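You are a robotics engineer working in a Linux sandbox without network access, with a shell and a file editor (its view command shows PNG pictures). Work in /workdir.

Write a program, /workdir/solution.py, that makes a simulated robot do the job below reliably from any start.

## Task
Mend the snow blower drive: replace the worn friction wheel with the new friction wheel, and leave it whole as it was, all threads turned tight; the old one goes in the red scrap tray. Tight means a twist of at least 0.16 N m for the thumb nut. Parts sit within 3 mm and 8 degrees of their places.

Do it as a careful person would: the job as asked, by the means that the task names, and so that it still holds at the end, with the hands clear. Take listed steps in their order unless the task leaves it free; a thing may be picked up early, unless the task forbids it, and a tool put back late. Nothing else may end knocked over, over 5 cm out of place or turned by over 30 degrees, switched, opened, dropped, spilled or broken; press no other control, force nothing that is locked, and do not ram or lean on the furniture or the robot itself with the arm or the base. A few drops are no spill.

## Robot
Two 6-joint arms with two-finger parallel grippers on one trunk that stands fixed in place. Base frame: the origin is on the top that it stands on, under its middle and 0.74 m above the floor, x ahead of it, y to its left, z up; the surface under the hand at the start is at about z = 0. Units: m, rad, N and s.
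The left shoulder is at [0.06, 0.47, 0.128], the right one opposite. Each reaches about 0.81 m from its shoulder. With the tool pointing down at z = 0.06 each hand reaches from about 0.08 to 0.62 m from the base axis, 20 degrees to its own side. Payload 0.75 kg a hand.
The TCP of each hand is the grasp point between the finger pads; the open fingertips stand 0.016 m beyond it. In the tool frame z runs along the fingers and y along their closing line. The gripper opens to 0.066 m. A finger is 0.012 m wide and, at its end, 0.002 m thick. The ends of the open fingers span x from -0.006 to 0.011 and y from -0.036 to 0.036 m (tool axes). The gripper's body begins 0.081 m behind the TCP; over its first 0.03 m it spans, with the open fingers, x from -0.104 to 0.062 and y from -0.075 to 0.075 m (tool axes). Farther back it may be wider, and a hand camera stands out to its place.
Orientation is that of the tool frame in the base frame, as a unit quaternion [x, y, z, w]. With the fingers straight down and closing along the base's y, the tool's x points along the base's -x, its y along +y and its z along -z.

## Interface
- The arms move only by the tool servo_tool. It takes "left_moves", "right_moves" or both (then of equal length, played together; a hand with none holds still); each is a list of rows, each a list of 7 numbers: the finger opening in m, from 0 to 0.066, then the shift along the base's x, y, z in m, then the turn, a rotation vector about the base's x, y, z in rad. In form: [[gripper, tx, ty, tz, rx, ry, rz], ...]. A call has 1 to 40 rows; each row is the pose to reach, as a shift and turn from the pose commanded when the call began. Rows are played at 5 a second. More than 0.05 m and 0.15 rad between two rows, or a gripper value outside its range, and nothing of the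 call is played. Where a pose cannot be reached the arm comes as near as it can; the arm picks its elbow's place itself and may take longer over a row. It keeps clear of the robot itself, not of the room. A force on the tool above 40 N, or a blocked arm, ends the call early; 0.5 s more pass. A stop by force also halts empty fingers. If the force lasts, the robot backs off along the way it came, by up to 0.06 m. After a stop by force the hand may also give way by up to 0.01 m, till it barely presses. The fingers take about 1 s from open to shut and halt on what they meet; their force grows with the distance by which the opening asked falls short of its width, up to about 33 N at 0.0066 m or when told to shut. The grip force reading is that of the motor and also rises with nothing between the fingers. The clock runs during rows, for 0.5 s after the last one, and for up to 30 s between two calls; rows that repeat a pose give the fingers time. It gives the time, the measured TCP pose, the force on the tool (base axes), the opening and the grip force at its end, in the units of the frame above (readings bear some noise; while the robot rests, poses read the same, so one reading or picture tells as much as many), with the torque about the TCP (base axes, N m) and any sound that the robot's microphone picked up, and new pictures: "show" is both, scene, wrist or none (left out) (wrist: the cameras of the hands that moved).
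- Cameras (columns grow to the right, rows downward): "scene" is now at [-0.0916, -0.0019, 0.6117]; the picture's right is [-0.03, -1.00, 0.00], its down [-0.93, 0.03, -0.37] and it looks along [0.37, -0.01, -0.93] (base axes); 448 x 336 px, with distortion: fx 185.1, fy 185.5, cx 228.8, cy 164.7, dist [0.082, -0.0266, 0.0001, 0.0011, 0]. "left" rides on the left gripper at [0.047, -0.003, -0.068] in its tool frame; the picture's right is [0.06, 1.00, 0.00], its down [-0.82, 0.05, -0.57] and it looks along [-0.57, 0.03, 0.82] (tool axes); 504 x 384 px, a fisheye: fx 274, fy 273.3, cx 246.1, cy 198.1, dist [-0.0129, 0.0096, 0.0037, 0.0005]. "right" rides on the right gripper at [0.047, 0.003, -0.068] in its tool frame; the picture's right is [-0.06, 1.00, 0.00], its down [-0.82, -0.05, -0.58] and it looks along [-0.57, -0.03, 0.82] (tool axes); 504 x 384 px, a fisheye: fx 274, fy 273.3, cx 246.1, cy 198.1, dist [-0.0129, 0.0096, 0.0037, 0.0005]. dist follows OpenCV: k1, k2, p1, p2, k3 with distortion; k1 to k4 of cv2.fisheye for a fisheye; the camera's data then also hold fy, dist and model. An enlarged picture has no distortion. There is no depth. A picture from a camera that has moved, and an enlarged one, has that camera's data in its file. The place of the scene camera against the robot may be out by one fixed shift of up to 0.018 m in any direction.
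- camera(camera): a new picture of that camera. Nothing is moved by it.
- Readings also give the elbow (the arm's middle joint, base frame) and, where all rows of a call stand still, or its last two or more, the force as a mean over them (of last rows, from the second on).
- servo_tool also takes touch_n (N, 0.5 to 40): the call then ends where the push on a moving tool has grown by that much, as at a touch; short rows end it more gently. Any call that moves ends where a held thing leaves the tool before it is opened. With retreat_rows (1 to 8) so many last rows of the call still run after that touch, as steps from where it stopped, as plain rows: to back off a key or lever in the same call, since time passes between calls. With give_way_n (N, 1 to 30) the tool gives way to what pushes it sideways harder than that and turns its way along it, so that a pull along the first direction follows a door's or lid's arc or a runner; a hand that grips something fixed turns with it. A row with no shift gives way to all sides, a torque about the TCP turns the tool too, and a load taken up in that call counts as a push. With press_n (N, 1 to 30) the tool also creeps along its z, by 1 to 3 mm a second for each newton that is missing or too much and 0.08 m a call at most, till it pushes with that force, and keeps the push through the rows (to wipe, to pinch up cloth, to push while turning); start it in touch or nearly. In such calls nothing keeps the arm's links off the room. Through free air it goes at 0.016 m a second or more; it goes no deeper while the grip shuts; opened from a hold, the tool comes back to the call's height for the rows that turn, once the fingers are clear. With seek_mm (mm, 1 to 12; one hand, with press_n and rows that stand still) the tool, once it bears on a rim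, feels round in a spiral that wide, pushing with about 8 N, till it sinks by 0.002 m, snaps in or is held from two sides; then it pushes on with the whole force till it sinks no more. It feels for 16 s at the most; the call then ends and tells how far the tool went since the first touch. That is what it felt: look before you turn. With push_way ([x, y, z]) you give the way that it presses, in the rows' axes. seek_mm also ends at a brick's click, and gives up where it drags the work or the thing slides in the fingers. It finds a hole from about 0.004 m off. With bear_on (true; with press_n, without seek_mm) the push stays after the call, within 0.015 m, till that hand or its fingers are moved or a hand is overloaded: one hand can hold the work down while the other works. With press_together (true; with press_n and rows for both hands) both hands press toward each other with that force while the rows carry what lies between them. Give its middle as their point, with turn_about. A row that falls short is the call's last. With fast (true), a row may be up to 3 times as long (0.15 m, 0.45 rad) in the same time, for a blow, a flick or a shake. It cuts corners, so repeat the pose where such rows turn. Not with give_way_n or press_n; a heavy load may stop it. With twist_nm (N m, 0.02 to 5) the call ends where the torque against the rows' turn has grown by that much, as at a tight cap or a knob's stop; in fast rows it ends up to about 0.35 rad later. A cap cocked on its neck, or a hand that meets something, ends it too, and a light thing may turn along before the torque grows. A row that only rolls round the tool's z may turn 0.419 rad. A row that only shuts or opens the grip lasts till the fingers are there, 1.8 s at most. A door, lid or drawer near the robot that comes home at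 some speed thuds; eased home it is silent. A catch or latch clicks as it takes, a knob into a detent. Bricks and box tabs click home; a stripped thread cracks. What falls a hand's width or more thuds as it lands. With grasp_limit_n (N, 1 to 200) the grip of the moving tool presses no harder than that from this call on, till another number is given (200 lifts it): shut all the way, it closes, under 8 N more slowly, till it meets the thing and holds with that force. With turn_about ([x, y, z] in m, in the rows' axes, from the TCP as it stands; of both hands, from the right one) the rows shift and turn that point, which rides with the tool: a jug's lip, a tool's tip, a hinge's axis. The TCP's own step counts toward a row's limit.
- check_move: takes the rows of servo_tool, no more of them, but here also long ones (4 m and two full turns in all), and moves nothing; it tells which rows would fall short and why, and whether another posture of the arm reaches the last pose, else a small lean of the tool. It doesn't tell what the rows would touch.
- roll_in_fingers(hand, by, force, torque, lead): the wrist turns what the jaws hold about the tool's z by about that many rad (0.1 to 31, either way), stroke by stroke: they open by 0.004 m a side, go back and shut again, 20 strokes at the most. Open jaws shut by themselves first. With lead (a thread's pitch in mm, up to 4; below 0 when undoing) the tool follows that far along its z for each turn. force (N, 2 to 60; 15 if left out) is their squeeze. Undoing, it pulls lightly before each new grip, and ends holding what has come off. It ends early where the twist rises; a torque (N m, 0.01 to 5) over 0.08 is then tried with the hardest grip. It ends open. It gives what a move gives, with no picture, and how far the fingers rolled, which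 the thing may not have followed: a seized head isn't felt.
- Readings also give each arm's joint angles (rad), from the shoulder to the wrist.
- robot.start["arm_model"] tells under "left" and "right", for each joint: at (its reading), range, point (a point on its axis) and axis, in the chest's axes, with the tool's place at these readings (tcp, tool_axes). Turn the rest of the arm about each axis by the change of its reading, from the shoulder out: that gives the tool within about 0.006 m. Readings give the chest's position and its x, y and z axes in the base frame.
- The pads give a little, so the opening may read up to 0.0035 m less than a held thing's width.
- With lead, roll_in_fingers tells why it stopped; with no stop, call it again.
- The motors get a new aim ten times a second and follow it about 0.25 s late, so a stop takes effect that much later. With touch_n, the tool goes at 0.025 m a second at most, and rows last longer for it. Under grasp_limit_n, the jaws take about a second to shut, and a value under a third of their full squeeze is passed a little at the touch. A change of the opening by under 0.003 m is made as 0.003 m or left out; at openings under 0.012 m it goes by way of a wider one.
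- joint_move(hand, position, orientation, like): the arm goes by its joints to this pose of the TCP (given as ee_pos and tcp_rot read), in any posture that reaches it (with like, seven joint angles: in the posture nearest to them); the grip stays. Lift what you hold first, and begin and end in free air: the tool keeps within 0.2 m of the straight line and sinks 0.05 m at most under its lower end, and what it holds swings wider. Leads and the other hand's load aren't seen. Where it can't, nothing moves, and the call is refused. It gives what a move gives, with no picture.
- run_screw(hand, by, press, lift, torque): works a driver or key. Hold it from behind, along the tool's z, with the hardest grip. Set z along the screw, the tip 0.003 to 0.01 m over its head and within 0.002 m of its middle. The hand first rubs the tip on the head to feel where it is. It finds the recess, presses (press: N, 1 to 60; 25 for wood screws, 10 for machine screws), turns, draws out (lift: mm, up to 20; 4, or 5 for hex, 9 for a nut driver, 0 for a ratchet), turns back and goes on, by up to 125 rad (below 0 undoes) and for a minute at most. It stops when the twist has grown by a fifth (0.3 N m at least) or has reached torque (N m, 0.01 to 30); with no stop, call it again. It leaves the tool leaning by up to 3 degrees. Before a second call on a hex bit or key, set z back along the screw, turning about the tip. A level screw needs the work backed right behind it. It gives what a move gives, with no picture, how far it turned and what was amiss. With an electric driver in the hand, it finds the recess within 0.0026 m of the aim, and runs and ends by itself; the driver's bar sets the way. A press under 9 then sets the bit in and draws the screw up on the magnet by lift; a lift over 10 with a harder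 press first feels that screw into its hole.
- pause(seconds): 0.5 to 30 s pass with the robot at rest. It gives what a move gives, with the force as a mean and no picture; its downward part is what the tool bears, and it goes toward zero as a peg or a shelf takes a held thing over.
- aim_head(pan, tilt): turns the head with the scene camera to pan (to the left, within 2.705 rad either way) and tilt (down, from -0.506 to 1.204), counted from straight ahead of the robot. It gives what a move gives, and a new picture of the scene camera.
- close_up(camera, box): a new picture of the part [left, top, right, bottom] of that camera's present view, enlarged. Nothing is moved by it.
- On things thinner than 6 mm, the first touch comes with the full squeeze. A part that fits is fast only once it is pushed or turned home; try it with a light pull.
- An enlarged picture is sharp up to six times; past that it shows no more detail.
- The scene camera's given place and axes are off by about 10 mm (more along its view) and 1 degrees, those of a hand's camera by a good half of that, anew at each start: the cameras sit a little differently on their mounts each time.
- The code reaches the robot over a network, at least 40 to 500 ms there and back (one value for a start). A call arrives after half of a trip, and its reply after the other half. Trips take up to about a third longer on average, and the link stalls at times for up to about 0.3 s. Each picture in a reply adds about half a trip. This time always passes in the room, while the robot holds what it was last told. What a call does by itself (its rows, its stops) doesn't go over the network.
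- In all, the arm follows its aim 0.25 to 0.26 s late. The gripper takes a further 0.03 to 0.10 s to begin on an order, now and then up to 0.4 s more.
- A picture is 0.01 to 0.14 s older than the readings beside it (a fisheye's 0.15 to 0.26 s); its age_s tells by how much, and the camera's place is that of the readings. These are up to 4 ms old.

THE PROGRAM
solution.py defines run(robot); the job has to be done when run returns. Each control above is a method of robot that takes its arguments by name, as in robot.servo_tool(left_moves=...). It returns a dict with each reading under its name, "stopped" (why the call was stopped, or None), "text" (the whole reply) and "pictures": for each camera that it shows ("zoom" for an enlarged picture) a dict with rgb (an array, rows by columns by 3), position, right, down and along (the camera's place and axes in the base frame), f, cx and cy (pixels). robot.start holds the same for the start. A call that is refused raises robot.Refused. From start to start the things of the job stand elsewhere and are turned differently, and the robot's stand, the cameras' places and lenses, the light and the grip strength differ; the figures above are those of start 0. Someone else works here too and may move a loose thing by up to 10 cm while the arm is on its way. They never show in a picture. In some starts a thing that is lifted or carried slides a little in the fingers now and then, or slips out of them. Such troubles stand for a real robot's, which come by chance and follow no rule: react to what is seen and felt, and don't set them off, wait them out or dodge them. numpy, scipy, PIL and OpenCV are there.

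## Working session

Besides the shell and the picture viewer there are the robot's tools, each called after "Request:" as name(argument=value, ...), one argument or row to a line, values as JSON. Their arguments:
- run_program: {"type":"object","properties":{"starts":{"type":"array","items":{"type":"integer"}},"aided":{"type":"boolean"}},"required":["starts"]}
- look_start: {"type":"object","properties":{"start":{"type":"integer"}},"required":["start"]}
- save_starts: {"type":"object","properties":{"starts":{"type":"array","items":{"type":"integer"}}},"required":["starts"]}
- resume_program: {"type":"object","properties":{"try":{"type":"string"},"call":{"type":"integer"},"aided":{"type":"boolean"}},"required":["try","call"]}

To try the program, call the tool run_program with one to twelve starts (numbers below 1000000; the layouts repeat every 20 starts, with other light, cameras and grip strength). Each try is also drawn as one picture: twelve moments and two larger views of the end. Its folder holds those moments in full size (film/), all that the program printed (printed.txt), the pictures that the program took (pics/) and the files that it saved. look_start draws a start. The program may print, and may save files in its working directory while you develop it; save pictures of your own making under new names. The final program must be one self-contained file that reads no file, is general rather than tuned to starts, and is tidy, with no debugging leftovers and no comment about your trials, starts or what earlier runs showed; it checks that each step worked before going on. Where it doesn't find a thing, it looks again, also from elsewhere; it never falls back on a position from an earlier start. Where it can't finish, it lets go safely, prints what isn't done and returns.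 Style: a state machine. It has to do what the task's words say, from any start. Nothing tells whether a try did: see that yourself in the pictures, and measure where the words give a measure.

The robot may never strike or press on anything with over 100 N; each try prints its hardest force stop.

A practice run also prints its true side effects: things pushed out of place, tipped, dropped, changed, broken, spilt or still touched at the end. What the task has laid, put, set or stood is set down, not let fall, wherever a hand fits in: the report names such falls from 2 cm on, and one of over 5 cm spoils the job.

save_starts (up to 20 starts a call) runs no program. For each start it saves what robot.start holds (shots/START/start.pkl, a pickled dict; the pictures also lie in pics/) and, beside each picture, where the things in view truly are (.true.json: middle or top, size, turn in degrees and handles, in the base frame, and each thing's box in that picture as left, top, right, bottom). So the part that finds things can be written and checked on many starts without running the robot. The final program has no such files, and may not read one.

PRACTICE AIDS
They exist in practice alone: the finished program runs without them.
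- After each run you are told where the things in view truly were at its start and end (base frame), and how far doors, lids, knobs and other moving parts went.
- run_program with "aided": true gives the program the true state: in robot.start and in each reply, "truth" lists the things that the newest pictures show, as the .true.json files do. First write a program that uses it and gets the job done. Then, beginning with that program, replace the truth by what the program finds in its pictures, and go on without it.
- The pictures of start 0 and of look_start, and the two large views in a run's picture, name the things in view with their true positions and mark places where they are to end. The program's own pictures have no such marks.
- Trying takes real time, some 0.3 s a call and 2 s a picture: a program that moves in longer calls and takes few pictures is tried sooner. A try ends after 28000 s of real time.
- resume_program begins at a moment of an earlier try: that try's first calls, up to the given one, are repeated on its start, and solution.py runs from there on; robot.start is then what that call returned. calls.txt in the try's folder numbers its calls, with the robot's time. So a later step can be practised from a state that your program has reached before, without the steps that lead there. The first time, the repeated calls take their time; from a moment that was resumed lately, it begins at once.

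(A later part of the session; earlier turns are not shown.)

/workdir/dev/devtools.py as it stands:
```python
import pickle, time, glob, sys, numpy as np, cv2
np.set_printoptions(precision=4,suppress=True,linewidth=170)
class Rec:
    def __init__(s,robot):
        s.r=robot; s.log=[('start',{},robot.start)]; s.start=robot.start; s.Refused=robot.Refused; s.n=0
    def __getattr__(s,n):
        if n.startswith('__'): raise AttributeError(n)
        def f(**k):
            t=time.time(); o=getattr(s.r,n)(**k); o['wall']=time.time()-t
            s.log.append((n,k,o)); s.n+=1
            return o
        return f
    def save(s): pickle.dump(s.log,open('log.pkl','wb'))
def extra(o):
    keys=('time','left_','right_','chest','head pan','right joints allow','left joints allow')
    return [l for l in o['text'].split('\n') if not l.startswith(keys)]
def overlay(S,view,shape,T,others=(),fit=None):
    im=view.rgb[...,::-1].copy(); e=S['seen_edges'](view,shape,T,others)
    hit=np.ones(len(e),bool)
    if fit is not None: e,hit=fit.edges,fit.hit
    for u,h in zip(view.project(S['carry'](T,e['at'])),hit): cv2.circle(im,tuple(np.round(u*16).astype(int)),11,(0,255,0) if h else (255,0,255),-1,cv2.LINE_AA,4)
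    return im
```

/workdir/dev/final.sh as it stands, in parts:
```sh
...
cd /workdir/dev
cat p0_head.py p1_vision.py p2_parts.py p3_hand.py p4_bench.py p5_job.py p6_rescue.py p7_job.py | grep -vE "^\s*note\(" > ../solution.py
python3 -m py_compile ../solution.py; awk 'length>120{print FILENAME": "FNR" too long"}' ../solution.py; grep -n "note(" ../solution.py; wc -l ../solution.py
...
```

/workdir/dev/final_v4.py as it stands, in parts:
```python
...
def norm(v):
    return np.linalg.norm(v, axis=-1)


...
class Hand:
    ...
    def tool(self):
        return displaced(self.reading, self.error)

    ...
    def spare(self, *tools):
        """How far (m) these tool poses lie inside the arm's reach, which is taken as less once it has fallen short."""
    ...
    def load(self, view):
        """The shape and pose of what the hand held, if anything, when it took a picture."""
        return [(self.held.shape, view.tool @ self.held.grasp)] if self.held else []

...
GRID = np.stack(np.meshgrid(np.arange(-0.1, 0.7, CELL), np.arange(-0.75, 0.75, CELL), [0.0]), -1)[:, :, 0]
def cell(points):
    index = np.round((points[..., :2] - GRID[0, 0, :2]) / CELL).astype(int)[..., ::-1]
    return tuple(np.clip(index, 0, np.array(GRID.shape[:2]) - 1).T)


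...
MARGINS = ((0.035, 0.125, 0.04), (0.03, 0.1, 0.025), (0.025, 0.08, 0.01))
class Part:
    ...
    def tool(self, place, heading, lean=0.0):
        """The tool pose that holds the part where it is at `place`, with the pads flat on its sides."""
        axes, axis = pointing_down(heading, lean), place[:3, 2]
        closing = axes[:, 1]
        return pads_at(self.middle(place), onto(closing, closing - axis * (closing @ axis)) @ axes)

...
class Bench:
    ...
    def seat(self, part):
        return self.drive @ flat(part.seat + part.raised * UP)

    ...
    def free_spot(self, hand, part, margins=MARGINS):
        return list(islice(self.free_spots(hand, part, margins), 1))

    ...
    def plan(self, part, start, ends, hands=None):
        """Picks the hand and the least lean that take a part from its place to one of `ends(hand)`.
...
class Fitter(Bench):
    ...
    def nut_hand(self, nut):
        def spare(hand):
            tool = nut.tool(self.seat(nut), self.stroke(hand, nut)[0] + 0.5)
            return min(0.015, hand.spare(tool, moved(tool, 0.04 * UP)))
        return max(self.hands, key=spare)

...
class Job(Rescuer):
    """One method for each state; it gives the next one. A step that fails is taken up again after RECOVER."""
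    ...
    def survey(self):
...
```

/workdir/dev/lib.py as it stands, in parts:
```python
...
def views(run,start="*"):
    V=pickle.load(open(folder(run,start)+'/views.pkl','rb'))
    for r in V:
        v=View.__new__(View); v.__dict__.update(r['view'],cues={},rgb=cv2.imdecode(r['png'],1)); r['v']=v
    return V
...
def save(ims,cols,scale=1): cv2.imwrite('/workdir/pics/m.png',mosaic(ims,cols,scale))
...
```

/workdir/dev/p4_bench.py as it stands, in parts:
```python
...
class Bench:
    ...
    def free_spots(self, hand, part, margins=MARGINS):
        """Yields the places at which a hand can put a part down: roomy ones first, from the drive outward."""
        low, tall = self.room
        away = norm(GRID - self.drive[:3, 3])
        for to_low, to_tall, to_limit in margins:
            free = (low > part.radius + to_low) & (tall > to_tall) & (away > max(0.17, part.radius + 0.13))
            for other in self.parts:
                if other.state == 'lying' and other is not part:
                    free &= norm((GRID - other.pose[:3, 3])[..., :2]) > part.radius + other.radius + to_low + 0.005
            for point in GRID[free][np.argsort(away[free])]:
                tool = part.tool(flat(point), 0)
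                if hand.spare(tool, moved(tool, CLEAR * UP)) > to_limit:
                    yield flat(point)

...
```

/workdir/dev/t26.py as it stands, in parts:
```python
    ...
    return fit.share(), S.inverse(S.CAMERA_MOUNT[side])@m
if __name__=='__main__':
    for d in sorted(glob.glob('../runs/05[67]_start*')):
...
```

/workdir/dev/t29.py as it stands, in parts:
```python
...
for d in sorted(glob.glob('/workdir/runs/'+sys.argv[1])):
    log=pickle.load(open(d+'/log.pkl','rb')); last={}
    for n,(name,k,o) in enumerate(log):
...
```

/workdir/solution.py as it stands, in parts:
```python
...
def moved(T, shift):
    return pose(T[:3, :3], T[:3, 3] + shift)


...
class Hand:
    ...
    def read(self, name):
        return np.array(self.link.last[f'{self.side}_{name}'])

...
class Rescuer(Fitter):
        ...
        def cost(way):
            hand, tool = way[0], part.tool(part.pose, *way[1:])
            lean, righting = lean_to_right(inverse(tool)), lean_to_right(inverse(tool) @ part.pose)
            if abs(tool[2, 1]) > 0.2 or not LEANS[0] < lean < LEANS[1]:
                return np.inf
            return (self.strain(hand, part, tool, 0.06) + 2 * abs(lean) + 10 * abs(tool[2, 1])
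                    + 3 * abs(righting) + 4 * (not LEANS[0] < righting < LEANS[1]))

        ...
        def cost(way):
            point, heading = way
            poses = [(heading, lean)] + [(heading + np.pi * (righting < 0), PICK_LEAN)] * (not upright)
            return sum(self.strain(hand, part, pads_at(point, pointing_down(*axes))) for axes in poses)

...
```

View /workdir/pics/m.png

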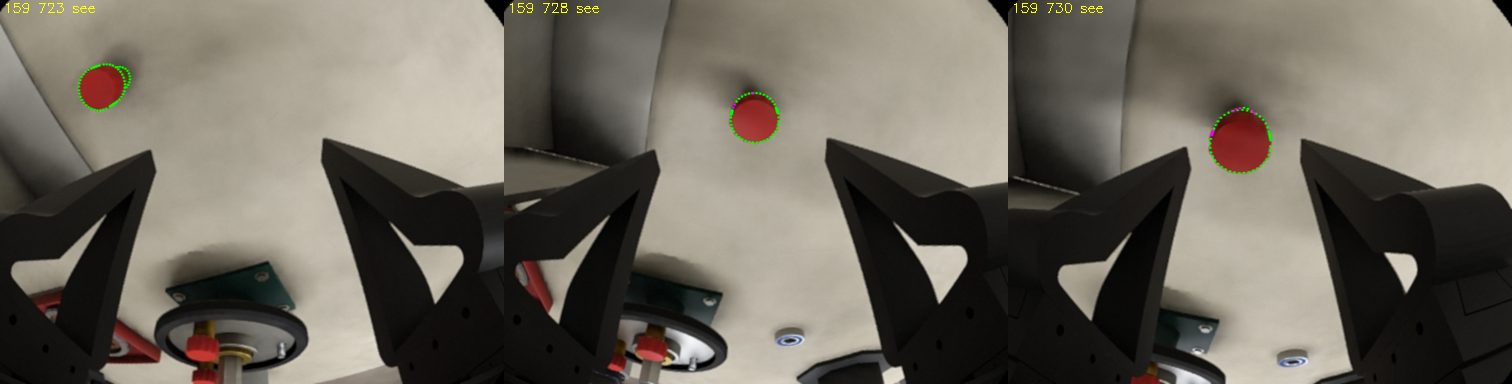

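```bash
cd /workdir/dev; cat > t30.py <<'E'
import sys, glob, pickle, importlib.util, numpy as np, cv2
from PIL import Image
spec=importlib.util.spec_from_file_location('S','/workdir/dev/final_v4.py'); S=importlib.util.module_from_spec(spec); spec.loader.exec_module(S)
class Fake:
    class Refused(Exception): pass
    def __init__(s,log,d):
        s.log=log; s.n=0; s.start=log[0][2]
    def __getattr__(s,name):
        def f(**k):
            s.n+=1; assert s.log[s.n][0]==name,(s.n,name,s.log[s.n][0]); return s.log[s.n][2]
        return f
def job(d):
    log=pickle.load(open(d+'/log.pkl','rb')); j=S.Job(Fake(log,d)); j.survey()
    j.leaf=next(t for r in log for t in (r[2].get('truth') or []) if t['name']=='leaflet'); j.link=None
    for h in j.hands: h.link=None
    return j
if __name__=='__main__':
    J={}
    for d in sorted(glob.glob('/workdir/runs/05[89]_start1[45]*')):
        try: J[int(d[-3:])]=job(d)
        except Exception as e: print(d,repr(e))
    sys.modules['S']=S; pickle.dump(J,open('/tmp/jobs.pkl','wb')); print(len(J))
E
python3 t30.py
```

```text
/workdir/runs/058_start140 KeyError('right')
/workdir/runs/058_start141 KeyError('right')
/workdir/runs/058_start142 KeyError('right')
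/workdir/runs/058_start143 KeyError('right')
/workdir/runs/058_start144 KeyError('right')
/workdir/runs/058_start145 KeyError('right')
/workdir/runs/058_start146 KeyError('right')
/workdir/runs/058_start147 KeyError('right')
/workdir/runs/058_start148 KeyError('right')
/workdir/runs/058_start149 KeyError('right')
/workdir/runs/059_start150 KeyError('right')
/workdir/runs/059_start151 KeyError('right')
/workdir/runs/059_start152 KeyError('right')
/workdir/runs/059_start153 KeyError('right')
/workdir/runs/059_start154 KeyError('right')
/workdir/runs/059_start155 KeyError('right')
/workdir/runs/059_start156 KeyError('right')
/workdir/runs/059_start157 KeyError('right')
/workdir/runs/059_start158 KeyError('right')
/workdir/runs/059_start159 KeyError('right')
0
```

```bash
cd /workdir/dev; sed -n 1,36p dev_tail.py | cut -c1-220; sed -n 78,100p dev_tail.py | cut -c1-200; python3 -c "
import pickle
v=pickle.load(open('/workdir/runs/059_start159/views.pkl','rb')); print(type(v),len(v)); 
" 2>&1 | tail -n 1; ls /workdir/runs/059_start159 /workdir/runs/059_start159/pics | head -n 40 | tr '\n' ' '
```

```text
import sys, pickle, glob, traceback, time
sys.path.insert(0, '/workdir/dev')
from devtools import Rec, extra
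np.set_printoptions(precision=4, suppress=True, linewidth=200)
U6 = np.array([1e3, 1e3, 1e3, 57.3, 57.3, 57.3])
NOTES = open('notes.txt', 'w')
DEV = dict(seq=[], r=None, base=0, views=[], job=None)
TRUE = {'bearing': 'ball bearing', 'thumb nut': 'thumb nut', 'clamp plate': 'clamp plate', 'worn wheel': 'worn friction wheel', 'new wheel': 'new friction wheel'}
def _truth(name, near=None):
    t = [(x['centre'], x['yaw'], x['tilt']) for x in DEV['job'].link.last.get('truth', []) if x['name'] == TRUE[name]]
    if near is not None and t: t = [min(t, key=lambda x: norm(np.array(x[0][:2]) - near[:2]))]
    return t
def _r(v, k=1): return str(np.round(v, k).tolist()).replace(' ', '')
def _st(h):
    L = h.link.last
    return f"F{_r(h.read('wrist_force'))} T{_r(h.read('torque'),2)} w{h.width*1e3:.1f} {(L['stopped'] or '').replace('stopped in ', '').replace('the force on the tool changed by as much as was asked', 'TOUCH').split(';')
def _flat(o):
    if isinstance(o, Part): return ('@part', DEV['job'].parts.index(o))
    if isinstance(o, Hand): return ('@hand', DEV['job'].hands.index(o))
    if isinstance(o, State): return ('@state', o.name)
    if isinstance(o, View): return ('@view', {k: v for k, v in o.__dict__.items() if k != 'cues'})
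    return o
def _dump(job, state):
    d = lambda o, skip: {k: _flat(v) for k, v in o.__dict__.items() if k not in skip and not callable(v)}
    return dict(job=d(job, ('link', 'hands', 'parts', 'nuts', 'failures', 'retrievals')), hands=[d(h, ('link',)) for h in job.hands], parts=[d(p, ('shape', 'loose')) for p in job.parts],
                last={k: v for k, v in job.link.last.items() if k != 'pictures'}, state=state.name)
def _restore(job, st):
    def un(v):
        if isinstance(v, tuple) and len(v) == 2 and isinstance(v[0], str):
            if v[0] == '@view':
                o = View.__new__(View); o.__dict__.update(v[1], cues={}); return o
            return {'@part': job.parts, '@hand': job.hands, '@state': State}[v[0]][v[1]]
        return v
    keep = ('radius', 'width', 'grip', 'opening', 'tag', 'holes', 'least', 'step', 'gripper', 'loose')
    elif kind == 'reach': p(a[0].name, a[1][0].side, 'hd %.0f lean %.0f cost %.1f' % (a[1][1] / DEG, a[1][2] / DEG, a[2]))
    elif kind == 'aside': p(a[0].name, _r(a[1] * 1e3), 'hd %.0f lean %.0f cost %.1f' % a[2:])
    elif kind == 'press': p('z%.1f' % (a[0].height * 1e3), _st(a[0]), _truth('bearing'))
    else: p(*[_r(x, 4) if isinstance(x, np.ndarray) else x for x in a])
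def run(robot):
    r = DEV['r'] = Rec(robot); DEV['t0'] = time.time(); st = None
    if RESUME:
        st = pickle.load(open(f'/workdir/runs/{RESUME[0]:03d}_start{RESUME[1]}/state_{RESUME[2]}.pkl', 'rb')); DEV['base'] = RESUME[2]
        r.start = {**st['last'], **r.start}
    job = DEV['job'] = Job(r)
    try:
        if st: _restore(job, st)
        if 'experiment' in globals(): experiment(job)
        elif st: job.run() if State[st['state']] in STEPS else _go_on(job)
        else: job.run()
    finally:
        for _, _, o in r.log:
            if o is not r.log[0][2] and 'scene' not in o.get('pictures', {}): o['pictures'] = {}
        print(*DEV['seq'], file=NOTES, flush=True); r.save(); pickle.dump(DEV['views'], open('views.pkl', 'wb'))
def _go_on(job):
    step = job.step; job.step = State.RECOVER; orig = job.recover
    def first():
        job.step = step; job.recover = orig; return orig()
<class 'list'> 113
/workdir/runs/059_start159: calls.txt film film.png log.pkl notes.txt pics printed.txt solution.py state_0.pkl state_147.pkl state_238.pkl state_28.pkl state_319.pkl state_355.pkl state_400.pkl state_459.pkl state_499.pkl state_535.pkl state_599.pkl state_60.pkl state_632.pkl state_707.pkl state_715.pkl state_716.pkl state_760.pkl state_823.pkl state_860.pkl state_877.pkl views.pkl  /workdir/runs/059_start159/pics: 000_left.json 000_left.png 000_right.json 000_right.png 000_scene.json 000_scene.png 003_right.json 003_right.png 
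```

```bash
cd /workdir/dev; cat > t30.py <<'E'
import sys, glob, pickle, importlib.util, numpy as np, cv2, re
from PIL import Image
def module(f):
    spec=importlib.util.spec_from_file_location('S',f); S=importlib.util.module_from_spec(spec); spec.loader.exec_module(S); return S
class Fake:
    class Refused(Exception): pass
    def __init__(s,start): s.start=start
def job(S,d):
    log=pickle.load(open(d+'/log.pkl','rb'))
    n=sorted(int(re.findall(r'state_(\d+)',f)[0]) for f in glob.glob(d+'/state_*.pkl'))[1]
    st=pickle.load(open(f'{d}/state_{n}.pkl','rb')); j=S.Job(Fake({**log[0][2],**st['last']}))
    for k in ('drive','tray','room'): setattr(j,k,st['job'][k])
    j.new.pose=st['parts'][-1]['pose']
    for h,x in zip(j.hands,st['hands']): h.error=x['error']
    j.leaf=next(t for r in log for t in (r[2].get('truth') or []) if t['name']=='leaflet')
    return j
def leafdist(j,p):
    t=j.leaf; a=np.radians(t['yaw']); q=np.array([[np.cos(a),np.sin(a)],[-np.sin(a),np.cos(a)]])@(p[:2]-np.array(t['centre'][:2]))
    return np.linalg.norm(np.maximum(0,np.abs(q)-np.array(t['size'][:2])/2))
def parks(S,j):
    out=[]
    for part in (j.bearing,*j.nuts,j.plate):
        if part in j.nuts: hand=j.nut_hand(part)
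        else:
            ample=any(j.free_spot(h,part,S.MARGINS[:1]) for h in j.hands)
            hand=j.plan(part,j.seat(part),lambda h:j.free_spot(h,part,S.MARGINS[:1] if ample else S.MARGINS))[0]
        T=j.free_spot(hand,part)[0]; part.state,part.pose='lying',T; p=T[:3,3]
        out.append((hand.side[0],p,leafdist(j,p),j.room[1][S.cell(p)],j.room[0][S.cell(p)]-part.radius,np.linalg.norm(p-j.drive[:3,3]),hand.spare(part.tool(T,0))))
    return out
if __name__=='__main__':
    S=module(sys.argv[1]); tiles=[]; A=[]
    for d in sorted(glob.glob('/workdir/runs/05[89]_start1[45]*')):
        j=job(S,d); r=parks(S,j); A+=[x[2:] for x in r]
        print(d[-3:],' | '.join('%s L%3.0f t%3.0f l%3.0f a%3.0f s%3.0f'%(x[0],*np.array(x[2:])*1e3) for x in r))
        im=np.zeros(j.room[0].shape+(3,),np.uint8); im[j.room[0]>0.013]=200; im[j.room[1]<0.001]=(90,60,60)
        im=cv2.resize(im,None,fx=1.25,fy=1.25,interpolation=0)
        for part in j.parts:
            p=(part.pose if part.state=='lying' else j.drive)[:2,3]; cv2.circle(im,tuple(((p-S.GRID[0,0,:2])/0.004).astype(int).tolist()),int(part.radius/0.004),(0,0,255) if part is j.bearing else (255,0,0) if part in j.nuts else (0,130,0),1)
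        tiles.append(im.transpose(1,0,2)[::-1,::-1])
    print(np.percentile(A,[0,10,50,90,100],axis=0).round(3))
    Image.fromarray(np.vstack([np.hstack(tiles[i:i+4]) for i in range(0,20,4)])).save('/workdir/pics/m.png')
E
python3 t30.py final_v4.py
```

```text
140 r L183 t206 l 37 a170 s123 | r L256 t182 l 67 a170 s102 | r L308 t162 l 74 a170 s 75 | r L116 t135 l 37 a178 s134 | r L306 t161 l105 a276 s 91
141 r L117 t165 l 57 a170 s140 | l L132 t127 l 38 a426 s 72 | l L134 t131 l 80 a472 s124 | r L100 t128 l 90 a224 s119 | r L215 t237 l141 a295 s122
142 r L242 t188 l 74 a170 s106 | r L223 t186 l111 a210 s122 | r L316 t128 l118 a225 s 43 | r L246 t179 l168 a272 s115 | r L298 t235 l177 a373 s122
143 r L200 t246 l 52 a170 s121 | r L236 t191 l 77 a171 s115 | r L159 t199 l 36 a171 s149 | r L135 t152 l 51 a201 s 85 | r L323 t137 l 81 a280 s 69
144 r L121 t163 l 52 a170 s128 | r L111 t130 l 85 a219 s152 | l L123 t127 l 80 a474 s 60 | r L173 t200 l133 a245 s130 | r L135 t131 l 55 a314 s 81
145 l L157 t126 l 37 a436 s 45 | l L138 t131 l108 a503 s 96 | l L206 t128 l 73 a541 s 60 | r L212 t224 l 68 a170 s129 | r L213 t210 l 89 a256 s 87
146 r L191 t190 l 41 a170 s139 | r L127 t127 l 40 a173 s 87 | r L190 t188 l100 a230 s118 | r L264 t256 l118 a233 s132 | r L305 t185 l130 a331 s139
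147 r L148 t184 l 47 a170 s140 | l L151 t127 l113 a523 s 72 | l L165 t126 l 83 a571 s124 | r L258 t198 l 69 a170 s 63 | r L192 t170 l105 a281 s 83
148 r L303 t164 l 60 a171 s 64 | r L328 t151 l118 a232 s 76 | r L345 t172 l160 a283 s 99 | r L345 t215 l199 a321 s129 | r L456 t143 l 87 a398 s 75
149 l L143 t126 l 72 a480 s 72 | l L188 t132 l 73 a554 s 87 | l L291 t154 l 51 a170 s 28 | r L229 t244 l 73 a170 s132 | r L234 t220 l 87 a254 s 86
150 r L252 t231 l 67 a170 s108 | r L139 t166 l 40 a171 s 91 | l L100 t102 l 89 a518 s 28 | r L198 t226 l 53 a171 s150 | r L246 t171 l107 a280 s126
151 r L231 t242 l 36 a170 s128 | r L304 t252 l 68 a170 s134 | r L342 t196 l 78 a171 s 64 | r L309 t270 l104 a220 s141 | r L280 t140 l 85 a289 s 84
152 r L151 t197 l 42 a170 s143 | r L211 t262 l 83 a186 s135 | r L153 t161 l 85 a223 s 86 | r L227 t263 l123 a237 s141 | r L334 t165 l107 a313 s 87
153 l L145 t126 l 76 a546 s 65 | l L295 t179 l 31 a171 s 35 | l L122 t101 l 33 a436 s 44 | r L274 t280 l 68 a170 s130 | r L275 t241 l 82 a256 s 85
154 r L260 t189 l 68 a173 s 44 | r L111 t155 l 42 a171 s152 | r L114 t129 l 86 a225 s103 | r L171 t194 l112 a239 s149 | r L205 t145 l 90 a342 s 87
155 l L125 t126 l 80 a535 s 73 | l L234 t165 l 36 a173 s 27 | l L124 t112 l 33 a430 s 42 | r L335 t172 l 78 a170 s 68 | r L319 t294 l 45 a192 s148
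156 r L246 t253 l 38 a170 s129 | r L312 t187 l 63 a171 s100 | r L172 t175 l 36 a173 s108 | r L322 t207 l102 a222 s124 | r L265 t130 l 75 a280 s114
157 r L197 t196 l 38 a174 s127 | r L131 t126 l 41 a178 s112 | l L100 t 81 l 68 a591 s 31 | r L196 t196 l 98 a233 s140 | r L316 t195 l136 a313 s122
158 r L255 t248 l 46 a170 s140 | r L328 t193 l 80 a170 s 68 | r L196 t187 l 40 a172 s 87 | r L317 t233 l 93 a193 s129 | r L302 t180 l106 a282 s119
159 r L273 t136 l 62 a170 s 61 | r L220 t195 l 53 a170 s119 | r L156 t172 l 38 a172 s141 | r L121 t130 l 69 a208 s125 | r L267 t220 l 98 a276 s121
[[0.1   0.081 0.031 0.17  0.027]
 [0.122 0.127 0.038 0.17  0.059]
 [0.214 0.177 0.074 0.221 0.11 ]
 [0.319 0.244 0.118 0.475 0.14 ]
 [0.456 0.294 0.199 0.591 0.152]]
```

View /workdir/pics/m.png

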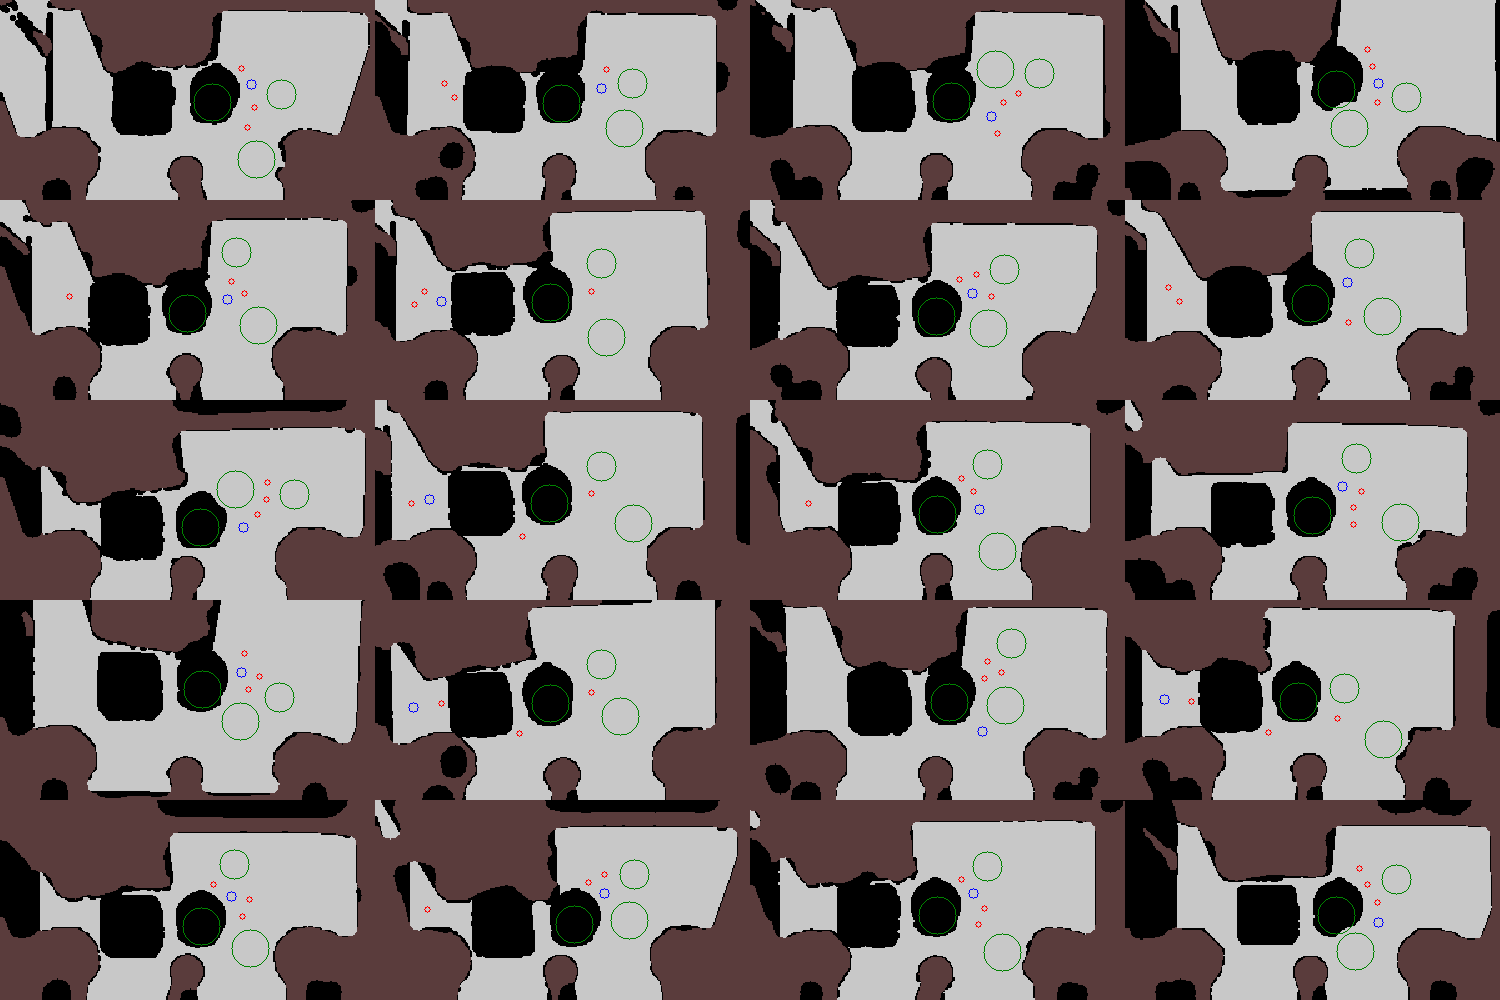

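```bash
cd /workdir/dev; grep -n "def free_spots" -A 16 p4_bench.py | head -n 18; python3 - <<'E'
s=open('p4_bench.py').read()
old="            for point in GRID[free][np.argsort(away[free])]:\n"
new="            for point in GRID[free][np.argsort((away + 1.5 * np.maximum(0, 0.21 - tall))[free])]:\n"
assert old in s
s=s.replace(old,new)
old='''"""Yields the places at which a hand can put a part down: roomy ones first, from the drive outward."""'''
new='''"""Yields the places at which a hand can put a part down: roomy ones first, and of those the ones near the
        drive and far enough from tall things for the gripper to get at a part that has been moved."""'''
assert old in s
open('p4_bench.py','w').write(s.replace(old,new))
E
./final.sh >/dev/null; cp ../solution.py final_v5.py; python3 t30.py final_v5.py
```

```text
205:    def free_spots(self, hand, part, margins=MARGINS):
206-        """Yields the places at which a hand can put a part down: roomy ones first, from the drive outward."""
207-        low, tall = self.room
208-        away = norm(GRID - self.drive[:3, 3])
209-        for to_low, to_tall, to_limit in margins:
210-            free = (low > part.radius + to_low) & (tall > to_tall) & (away > max(0.17, part.radius + 0.13))
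211-            for other in self.parts:
212-                if other.state == 'lying' and other is not part:
213-                    free &= norm((GRID - other.pose[:3, 3])[..., :2]) > part.radius + other.radius + to_low + 0.005
214-            for point in GRID[free][np.argsort(away[free])]:
215-                tool = part.tool(flat(point), 0)
216-                if hand.spare(tool, moved(tool, CLEAR * UP)) > to_limit:
217-                    yield flat(point)
218-
219-    def free_spot(self, hand, part, margins=MARGINS):
220-        return list(islice(self.free_spots(hand, part, margins), 1))
221-
140 r L226 t211 l 52 a171 s111 | r L191 t211 l 73 a204 s137 | r L308 t162 l 74 a170 s 75 | r L259 t214 l134 a256 s126 | r L151 t159 l 69 a262 s 92
141 r L162 t210 l 72 a175 s126 | l L124 t133 l 38 a427 s 82 | l L165 t163 l103 a494 s105 | r L170 t210 l133 a238 s137 | r L229 t210 l156 a344 s138
142 r L207 t208 l 67 a171 s114 | r L284 t183 l 75 a172 s 44 | r L234 t180 l138 a241 s114 | r L251 t207 l194 a304 s126 | r L324 t210 l155 a413 s130
143 r L200 t246 l 52 a170 s121 | r L159 t199 l 36 a171 s149 | r L236 t191 l 77 a171 s115 | r L230 t263 l104 a229 s141 | r L202 t214 l 82 a277 s 82
144 r L145 t189 l 62 a174 s121 | r L179 t207 l137 a248 s128 | l L123 t127 l 80 a474 s 60 | r L191 t208 l163 a292 s138 | r L311 t210 l150 a398 s113
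145 l L152 t130 l 37 a436 s 50 | l L160 t153 l103 a512 s 80 | l L188 t148 l 38 a578 s124 | r L212 t224 l 68 a170 s129 | r L213 t210 l 89 a256 s 87
146 r L206 t207 l 46 a171 s133 | r L211 t212 l103 a231 s146 | r L274 t249 l128 a243 s130 | r L143 t144 l 44 a174 s104 | r L345 t210 l156 a353 s127
147 r L192 t236 l 62 a170 s133 | l L151 t127 l113 a523 s 72 | l L195 t161 l 63 a588 s113 | r L252 t209 l 72 a171 s 74 | r L198 t211 l 85 a256 s129
148 r L295 t172 l 57 a172 s 79 | r L344 t218 l193 a316 s127 | r L329 t154 l125 a239 s 79 | r L410 t206 l198 a382 s126 | r L530 t205 l150 a492 s115
149 l L143 t126 l 72 a480 s 72 | l L184 t136 l 73 a554 s 91 | l L280 t172 l 33 a173 s 41 | r L229 t244 l 73 a170 s132 | r L234 t220 l 87 a254 s 86
150 r L252 t231 l 67 a170 s108 | r L198 t226 l 53 a171 s150 | l L100 t102 l 89 a518 s 28 | r L190 t210 l 90 a217 s113 | r L314 t221 l126 a281 s117
151 r L231 t242 l 36 a170 s128 | r L304 t252 l 68 a170 s134 | r L346 t200 l 82 a176 s 65 | r L309 t270 l104 a220 s141 | r L405 t220 l165 a336 s126
152 r L173 t227 l 52 a170 s137 | r L246 t233 l120 a221 s128 | r L192 t213 l104 a230 s137 | r L122 t154 l 38 a174 s 96 | r L308 t254 l160 a321 s124
153 l L145 t126 l 76 a546 s 65 | l L295 t179 l 31 a171 s 35 | l L132 t111 l 33 a436 s 34 | r L274 t280 l 68 a170 s130 | r L275 t241 l 82 a256 s 85
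154 r L260 t189 l 68 a173 s 44 | r L116 t159 l 47 a175 s153 | r L186 t208 l127 a252 s146 | r L258 t234 l192 a308 s133 | r L378 t210 l155 a422 s117
155 l L125 t126 l 80 a535 s 73 | l L234 t168 l 31 a176 s 29 | l L119 t113 l 33 a430 s 47 | r L301 t280 l 73 a170 s136 | r L357 t175 l 52 a192 s 64
156 r L246 t253 l 38 a170 s129 | r L305 t199 l 63 a176 s121 | r L192 t195 l 53 a189 s117 | r L319 t222 l108 a232 s127 | r L427 t202 l143 a350 s113
157 r L212 t211 l 49 a184 s123 | r L196 t196 l 98 a233 s140 | l L100 t 81 l 68 a591 s 31 | r L282 t245 l126 a255 s126 | r L396 t209 l148 a366 s108
158 r L255 t248 l 46 a170 s140 | r L310 t228 l 75 a171 s109 | r L221 t209 l 68 a198 s 95 | r L330 t231 l118 a224 s130 | r L341 t205 l125 a296 s143
159 r L200 t213 l 40 a171 s115 | r L196 t210 l 92 a226 s141 | r L256 t206 l123 a249 s126 | r L257 t151 l 65 a173 s 76 | r L361 t210 l155 a365 s118
[[0.1   0.081 0.031 0.17  0.028]
 [0.143 0.133 0.038 0.17  0.059]
 [0.23  0.209 0.076 0.233 0.117]
 [0.345 0.245 0.155 0.492 0.14 ]
 [0.53  0.28  0.198 0.591 0.153]]
```

View /workdir/pics/m.png

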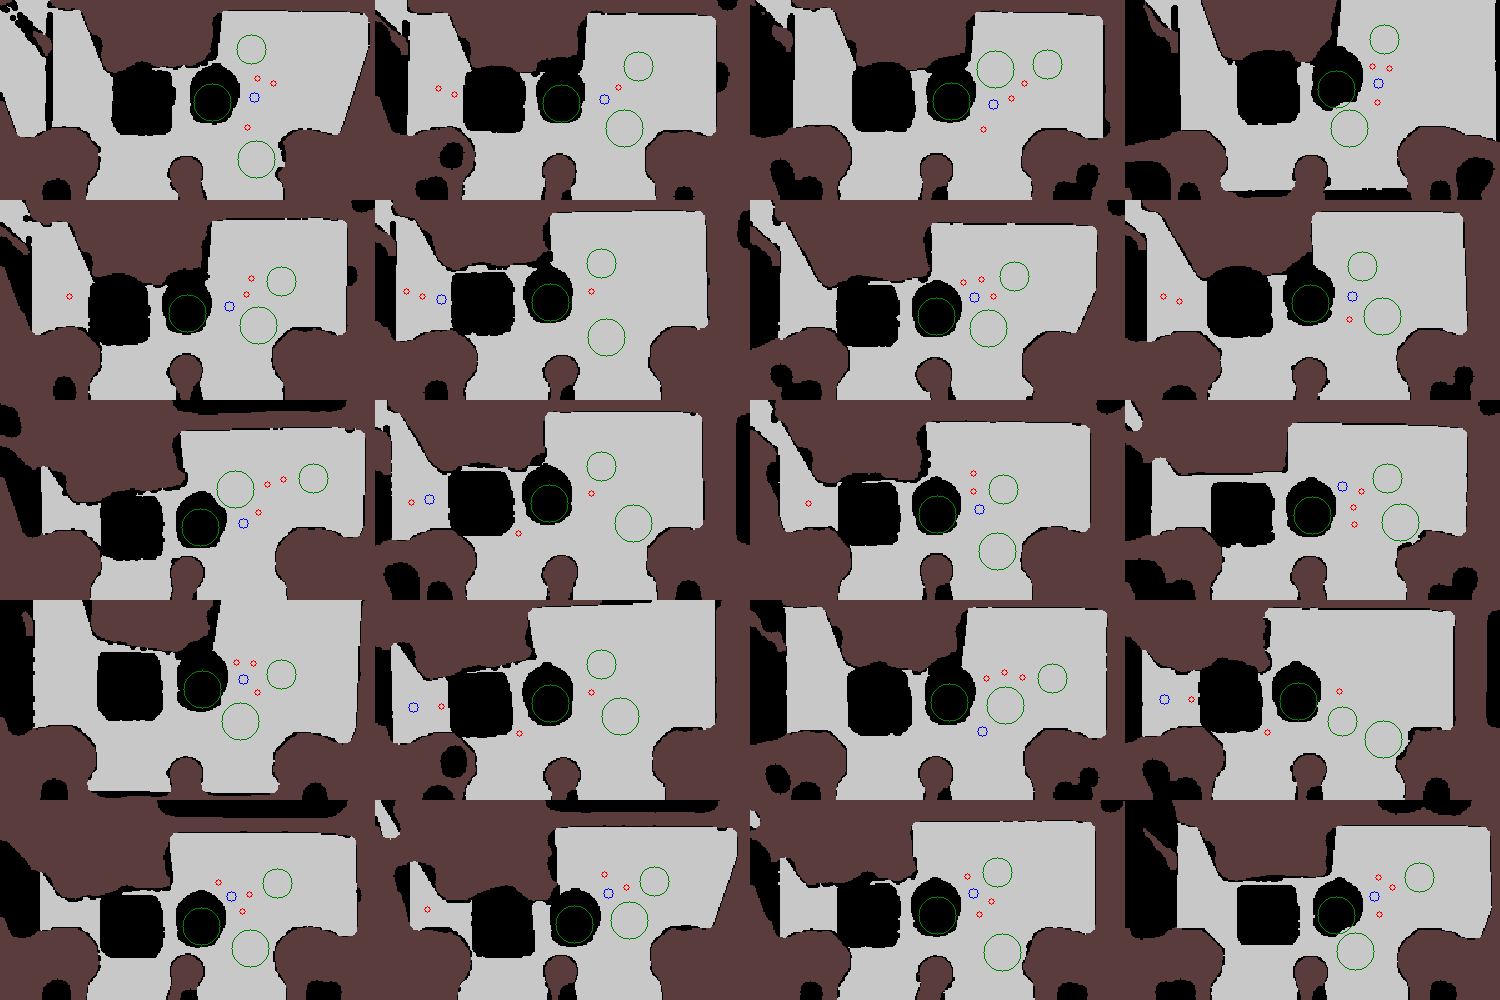

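```bash
cd /workdir/dev; python3 - <<'E'
s=open('p4_bench.py').read()
old="            for point in GRID[free][np.argsort((away + 1.5 * np.maximum(0, 0.21 - tall))[free])]:\n"
new="            for point in GRID[free][np.argsort(cost[free])]:\n"
assert old in s
s=s.replace(old,new)
old="        away = norm(GRID - self.drive[:3, 3])\n        for to_low"
new="        away = norm(GRID - self.drive[:3, 3])\n        cost = away + 3 * np.maximum(0, 0.2 - tall) + 3 * np.maximum(0, 0.09 - low)\n        for to_low"
assert old in s
s=s.replace(old,new)
old='''        drive and far enough from tall things for the gripper to get at a part that has been moved."""'''
new='''        drive that leave room to get at the part even if it is moved."""'''
assert old in s
open('p4_bench.py','w').write(s.replace(old,new))
E
./final.sh >/dev/null; cp ../solution.py final_v5.py; python3 t30.py final_v5.py | cut -c1-170
```

```text
140 r L238 t203 l 72 a191 s109 | r L194 t212 l 79 a210 s138 | r L183 t200 l116 a255 s139 | r L265 t208 l138 a259 s125 | r L313 t200 l145 a360 s136
141 r L162 t210 l 72 a175 s126 | l L172 t168 l108 a505 s111 | l L146 t131 l109 a504 s137 | r L163 t203 l128 a235 s139 | r L220 t201 l148 a339 s142
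142 r L215 t202 l 69 a172 s113 | r L284 t183 l 75 a172 s 44 | r L234 t180 l138 a241 s114 | r L252 t202 l192 a303 s125 | r L309 t200 l145 a403 s134
143 r L231 t200 l 72 a176 s109 | r L212 t250 l 78 a193 s134 | r L193 t216 l 78 a214 s145 | r L260 t259 l134 a257 s138 | r L256 t266 l135 a328 s 85
144 r L145 t189 l 62 a174 s121 | r L174 t203 l132 a243 s129 | l L170 t161 l 93 a533 s 96 | r L186 t203 l158 a288 s139 | r L301 t202 l142 a385 s112
145 l L170 t165 l 72 a537 s 94 | l L150 t135 l 68 a461 s 58 | l L287 t172 l 34 a170 s 30 | r L249 t241 l 83 a174 s131 | r L203 t202 l 60 a224 s102
146 r L225 t224 l 73 a198 s129 | r L200 t199 l104 a233 s128 | r L299 t230 l152 a265 s125 | r L266 t230 l148 a273 s142 | r L386 t224 l167 a379 s116
147 r L203 t246 l 72 a179 s130 | l L184 t153 l 78 a573 s102 | l L179 t130 l 63 a595 s132 | r L260 t201 l 74 a175 s 64 | r L188 t201 l 76 a248 s123
148 r L297 t171 l 62 a177 s 85 | r L350 t203 l188 a312 s124 | r L405 t200 l193 a380 s128 | r L332 t154 l131 a245 s 79 | r L525 t203 l145 a485 s114
149 l L150 t140 l107 a515 s 87 | l L214 t132 l 43 a584 s 96 | l L291 t154 l 51 a170 s 28 | r L256 t236 l 79 a171 s152 | r L198 t201 l 38 a204 s 82
150 r L272 t210 l 72 a170 s 73 | r L238 t251 l 78 a183 s135 | l L105 t106 l 95 a528 s 30 | r L195 t223 l 77 a199 s137 | r L315 t242 l137 a298 s122
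151 r L331 t219 l 70 a172 s 90 | r L300 t272 l 78 a188 s138 | r L263 t240 l 78 a203 s143 | r L368 t217 l143 a246 s124 | r L375 t210 l144 a315 s133
152 r L201 t260 l 70 a181 s127 | r L170 t202 l 76 a201 s137 | r L237 t271 l133 a247 s139 | r L278 t202 l149 a248 s119 | r L227 t231 l125 a311 s 87
153 l L147 t128 l 71 a551 s 67 | l L295 t179 l 31 a171 s 35 | l L131 t111 l 78 a481 s 38 | r L293 t271 l 78 a176 s150 | r L262 t250 l 65 a238 s 83
154 r L260 t189 l 68 a173 s 44 | r L181 t203 l122 a248 s147 | r L252 t240 l188 a305 s135 | r L213 t200 l176 a310 s136 | r L369 t200 l145 a410 s115
155 l L125 t131 l 70 a545 s 77 | l L234 t165 l 36 a173 s 27 | l L127 t113 l 78 a475 s 48 | r L318 t241 l 79 a170 s142 | r L292 t250 l 37 a205 s 87
156 r L310 t200 l 70 a191 s110 | r L262 t230 l 75 a202 s141 | r L197 t200 l 56 a191 s121 | r L332 t229 l130 a256 s128 | r L447 t200 l144 a370 s113
157 r L227 t223 l 70 a206 s123 | r L186 t188 l 96 a233 s130 | l L100 t 81 l 68 a591 s 31 | r L302 t233 l144 a271 s123 | r L416 t200 l139 a381 s106
158 r L313 t224 l 70 a171 s104 | r L280 t274 l 76 a190 s143 | r L241 t230 l 76 a204 s116 | r L349 t210 l133 a235 s125 | r L361 t220 l136 a305 s135
159 r L227 t203 l 70 a198 s111 | r L187 t202 l 81 a215 s141 | r L257 t223 l135 a265 s130 | r L327 t202 l194 a325 s125 | r L447 t200 l145 a439 s115
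[[0.1   0.081 0.031 0.17  0.027]
 [0.161 0.139 0.062 0.173 0.057]
 [0.245 0.202 0.079 0.245 0.123]
 [0.351 0.25  0.148 0.506 0.141]
 [0.525 0.274 0.194 0.595 0.152]]
```

```bash
cd /workdir/dev; cat > t31.py <<'E'
from t30 import *
S=module('final_v5.py'); R={}
for d in sorted(glob.glob('/workdir/runs/04[89]_start*')+glob.glob('/workdir/runs/05[189]_start*')):
    n=int(d.split('start')[1])
    try: j=job(S,d); r=parks(S,j)
    except Exception as e: print(d,repr(e)); continue
    row=j.room[0][:,S.cell(np.array([0.3,0,0]))[1]]; ys=S.GRID[:,0,1]
    edge=[y for y,a,b in zip(ys[1:],row[:-1],row[1:]) if y>0.5 and a>0.0125 and b<=0.0125][:1]
    R.setdefault(n%20,[]).append('%d e%s '%(n,np.round(edge,2))+','.join('%.2f/%.2f'%tuple(x[1][:2]) for x in r if abs(x[1][1])>0.5))
for k in sorted(R): print(k,' | '.join(R[k]))
E
python3 t31.py
```

```text
0 60 e[0.55]  | 140 e[0.54] 
1 61 e[0.63] 0.35/0.50 | 141 e[0.62] 0.35/0.51
2 62 e[0.57]  | 82 e[0.54]  | 142 e[0.58] 
3 63 e[0.53]  | 83 e[0.53]  | 143 e[0.53] 
4 64 e[0.65] 0.34/0.55 | 144 e[0.62] 0.35/0.53
5 65 e[0.71] 0.32/0.55,0.37/0.60 | 85 e[0.67] 0.31/0.53,0.37/0.57,0.43/0.59 | 145 e[0.67] 0.32/0.59,0.31/0.51
6 66 e[0.63]  | 146 e[0.63] 
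7 47 e[0.64] 0.32/0.56 | 67 e[0.62] 0.32/0.54 | 147 e[0.66] 0.31/0.58,0.38/0.60
8 68 e[0.57]  | 148 e[0.58]  | 168 e[0.57] 0.34/-0.51
9 49 e[0.69] 0.31/0.54,0.36/0.59 | 69 e[0.66] 0.31/0.52,0.32/0.59,0.38/0.62 | 149 e[0.68] 0.31/0.57,0.28/0.64
10 70 e[0.62] 0.30/0.57 | 90 e[0.64] 0.29/0.58 | 150 e[0.63] 0.29/0.53
11 11 e[0.63]  | 71 e[0.64]  | 151 e[0.64] 
12 72 e[0.59]  | 152 e[0.61] 
13 73 e[0.67] 0.28/0.60,0.28/0.53 | 153 e[0.68] 0.27/0.60,0.27/0.53
14 54 e[0.59]  | 74 e[0.58]  | 154 e[0.6] 
15 75 e[0.68] 0.29/0.61,0.30/0.53 | 115 e[0.65] 0.31/0.52 | 155 e[0.68] 0.30/0.60,0.30/0.53
16 56 e[0.58]  | 76 e[0.56]  | 156 e[0.59]  | 176 e[0.58] 
17 77 e[0.57] 0.26/0.53 | 117 e[0.59] 0.26/0.53 | 157 e[0.61] 0.26/0.54
18 18 e[0.62]  | 78 e[0.65]  | 158 e[0.63] 
19 79 e[0.54]  | 159 e[0.54] 0.38/-0.51
```

```bash
cd /workdir/dev; ./final.sh; cmp ../solution.py final_v5.py && awk 'length>120' ../solution.py; mkdir -p bak4; cp p?_*.py bak4/
```

```text
1909 ../solution.py
unused: ['fit_bearing', 'fit_plate', 'fit_wheel', 'give_up', 'inspect', 'lift_plate', 'pull_bearing', 'push_bearing', 'recover', 'retrieve', 'scrap_wheel', 'screw_nuts', 'survey', 'undo_nuts']
ends {'hand'}
```

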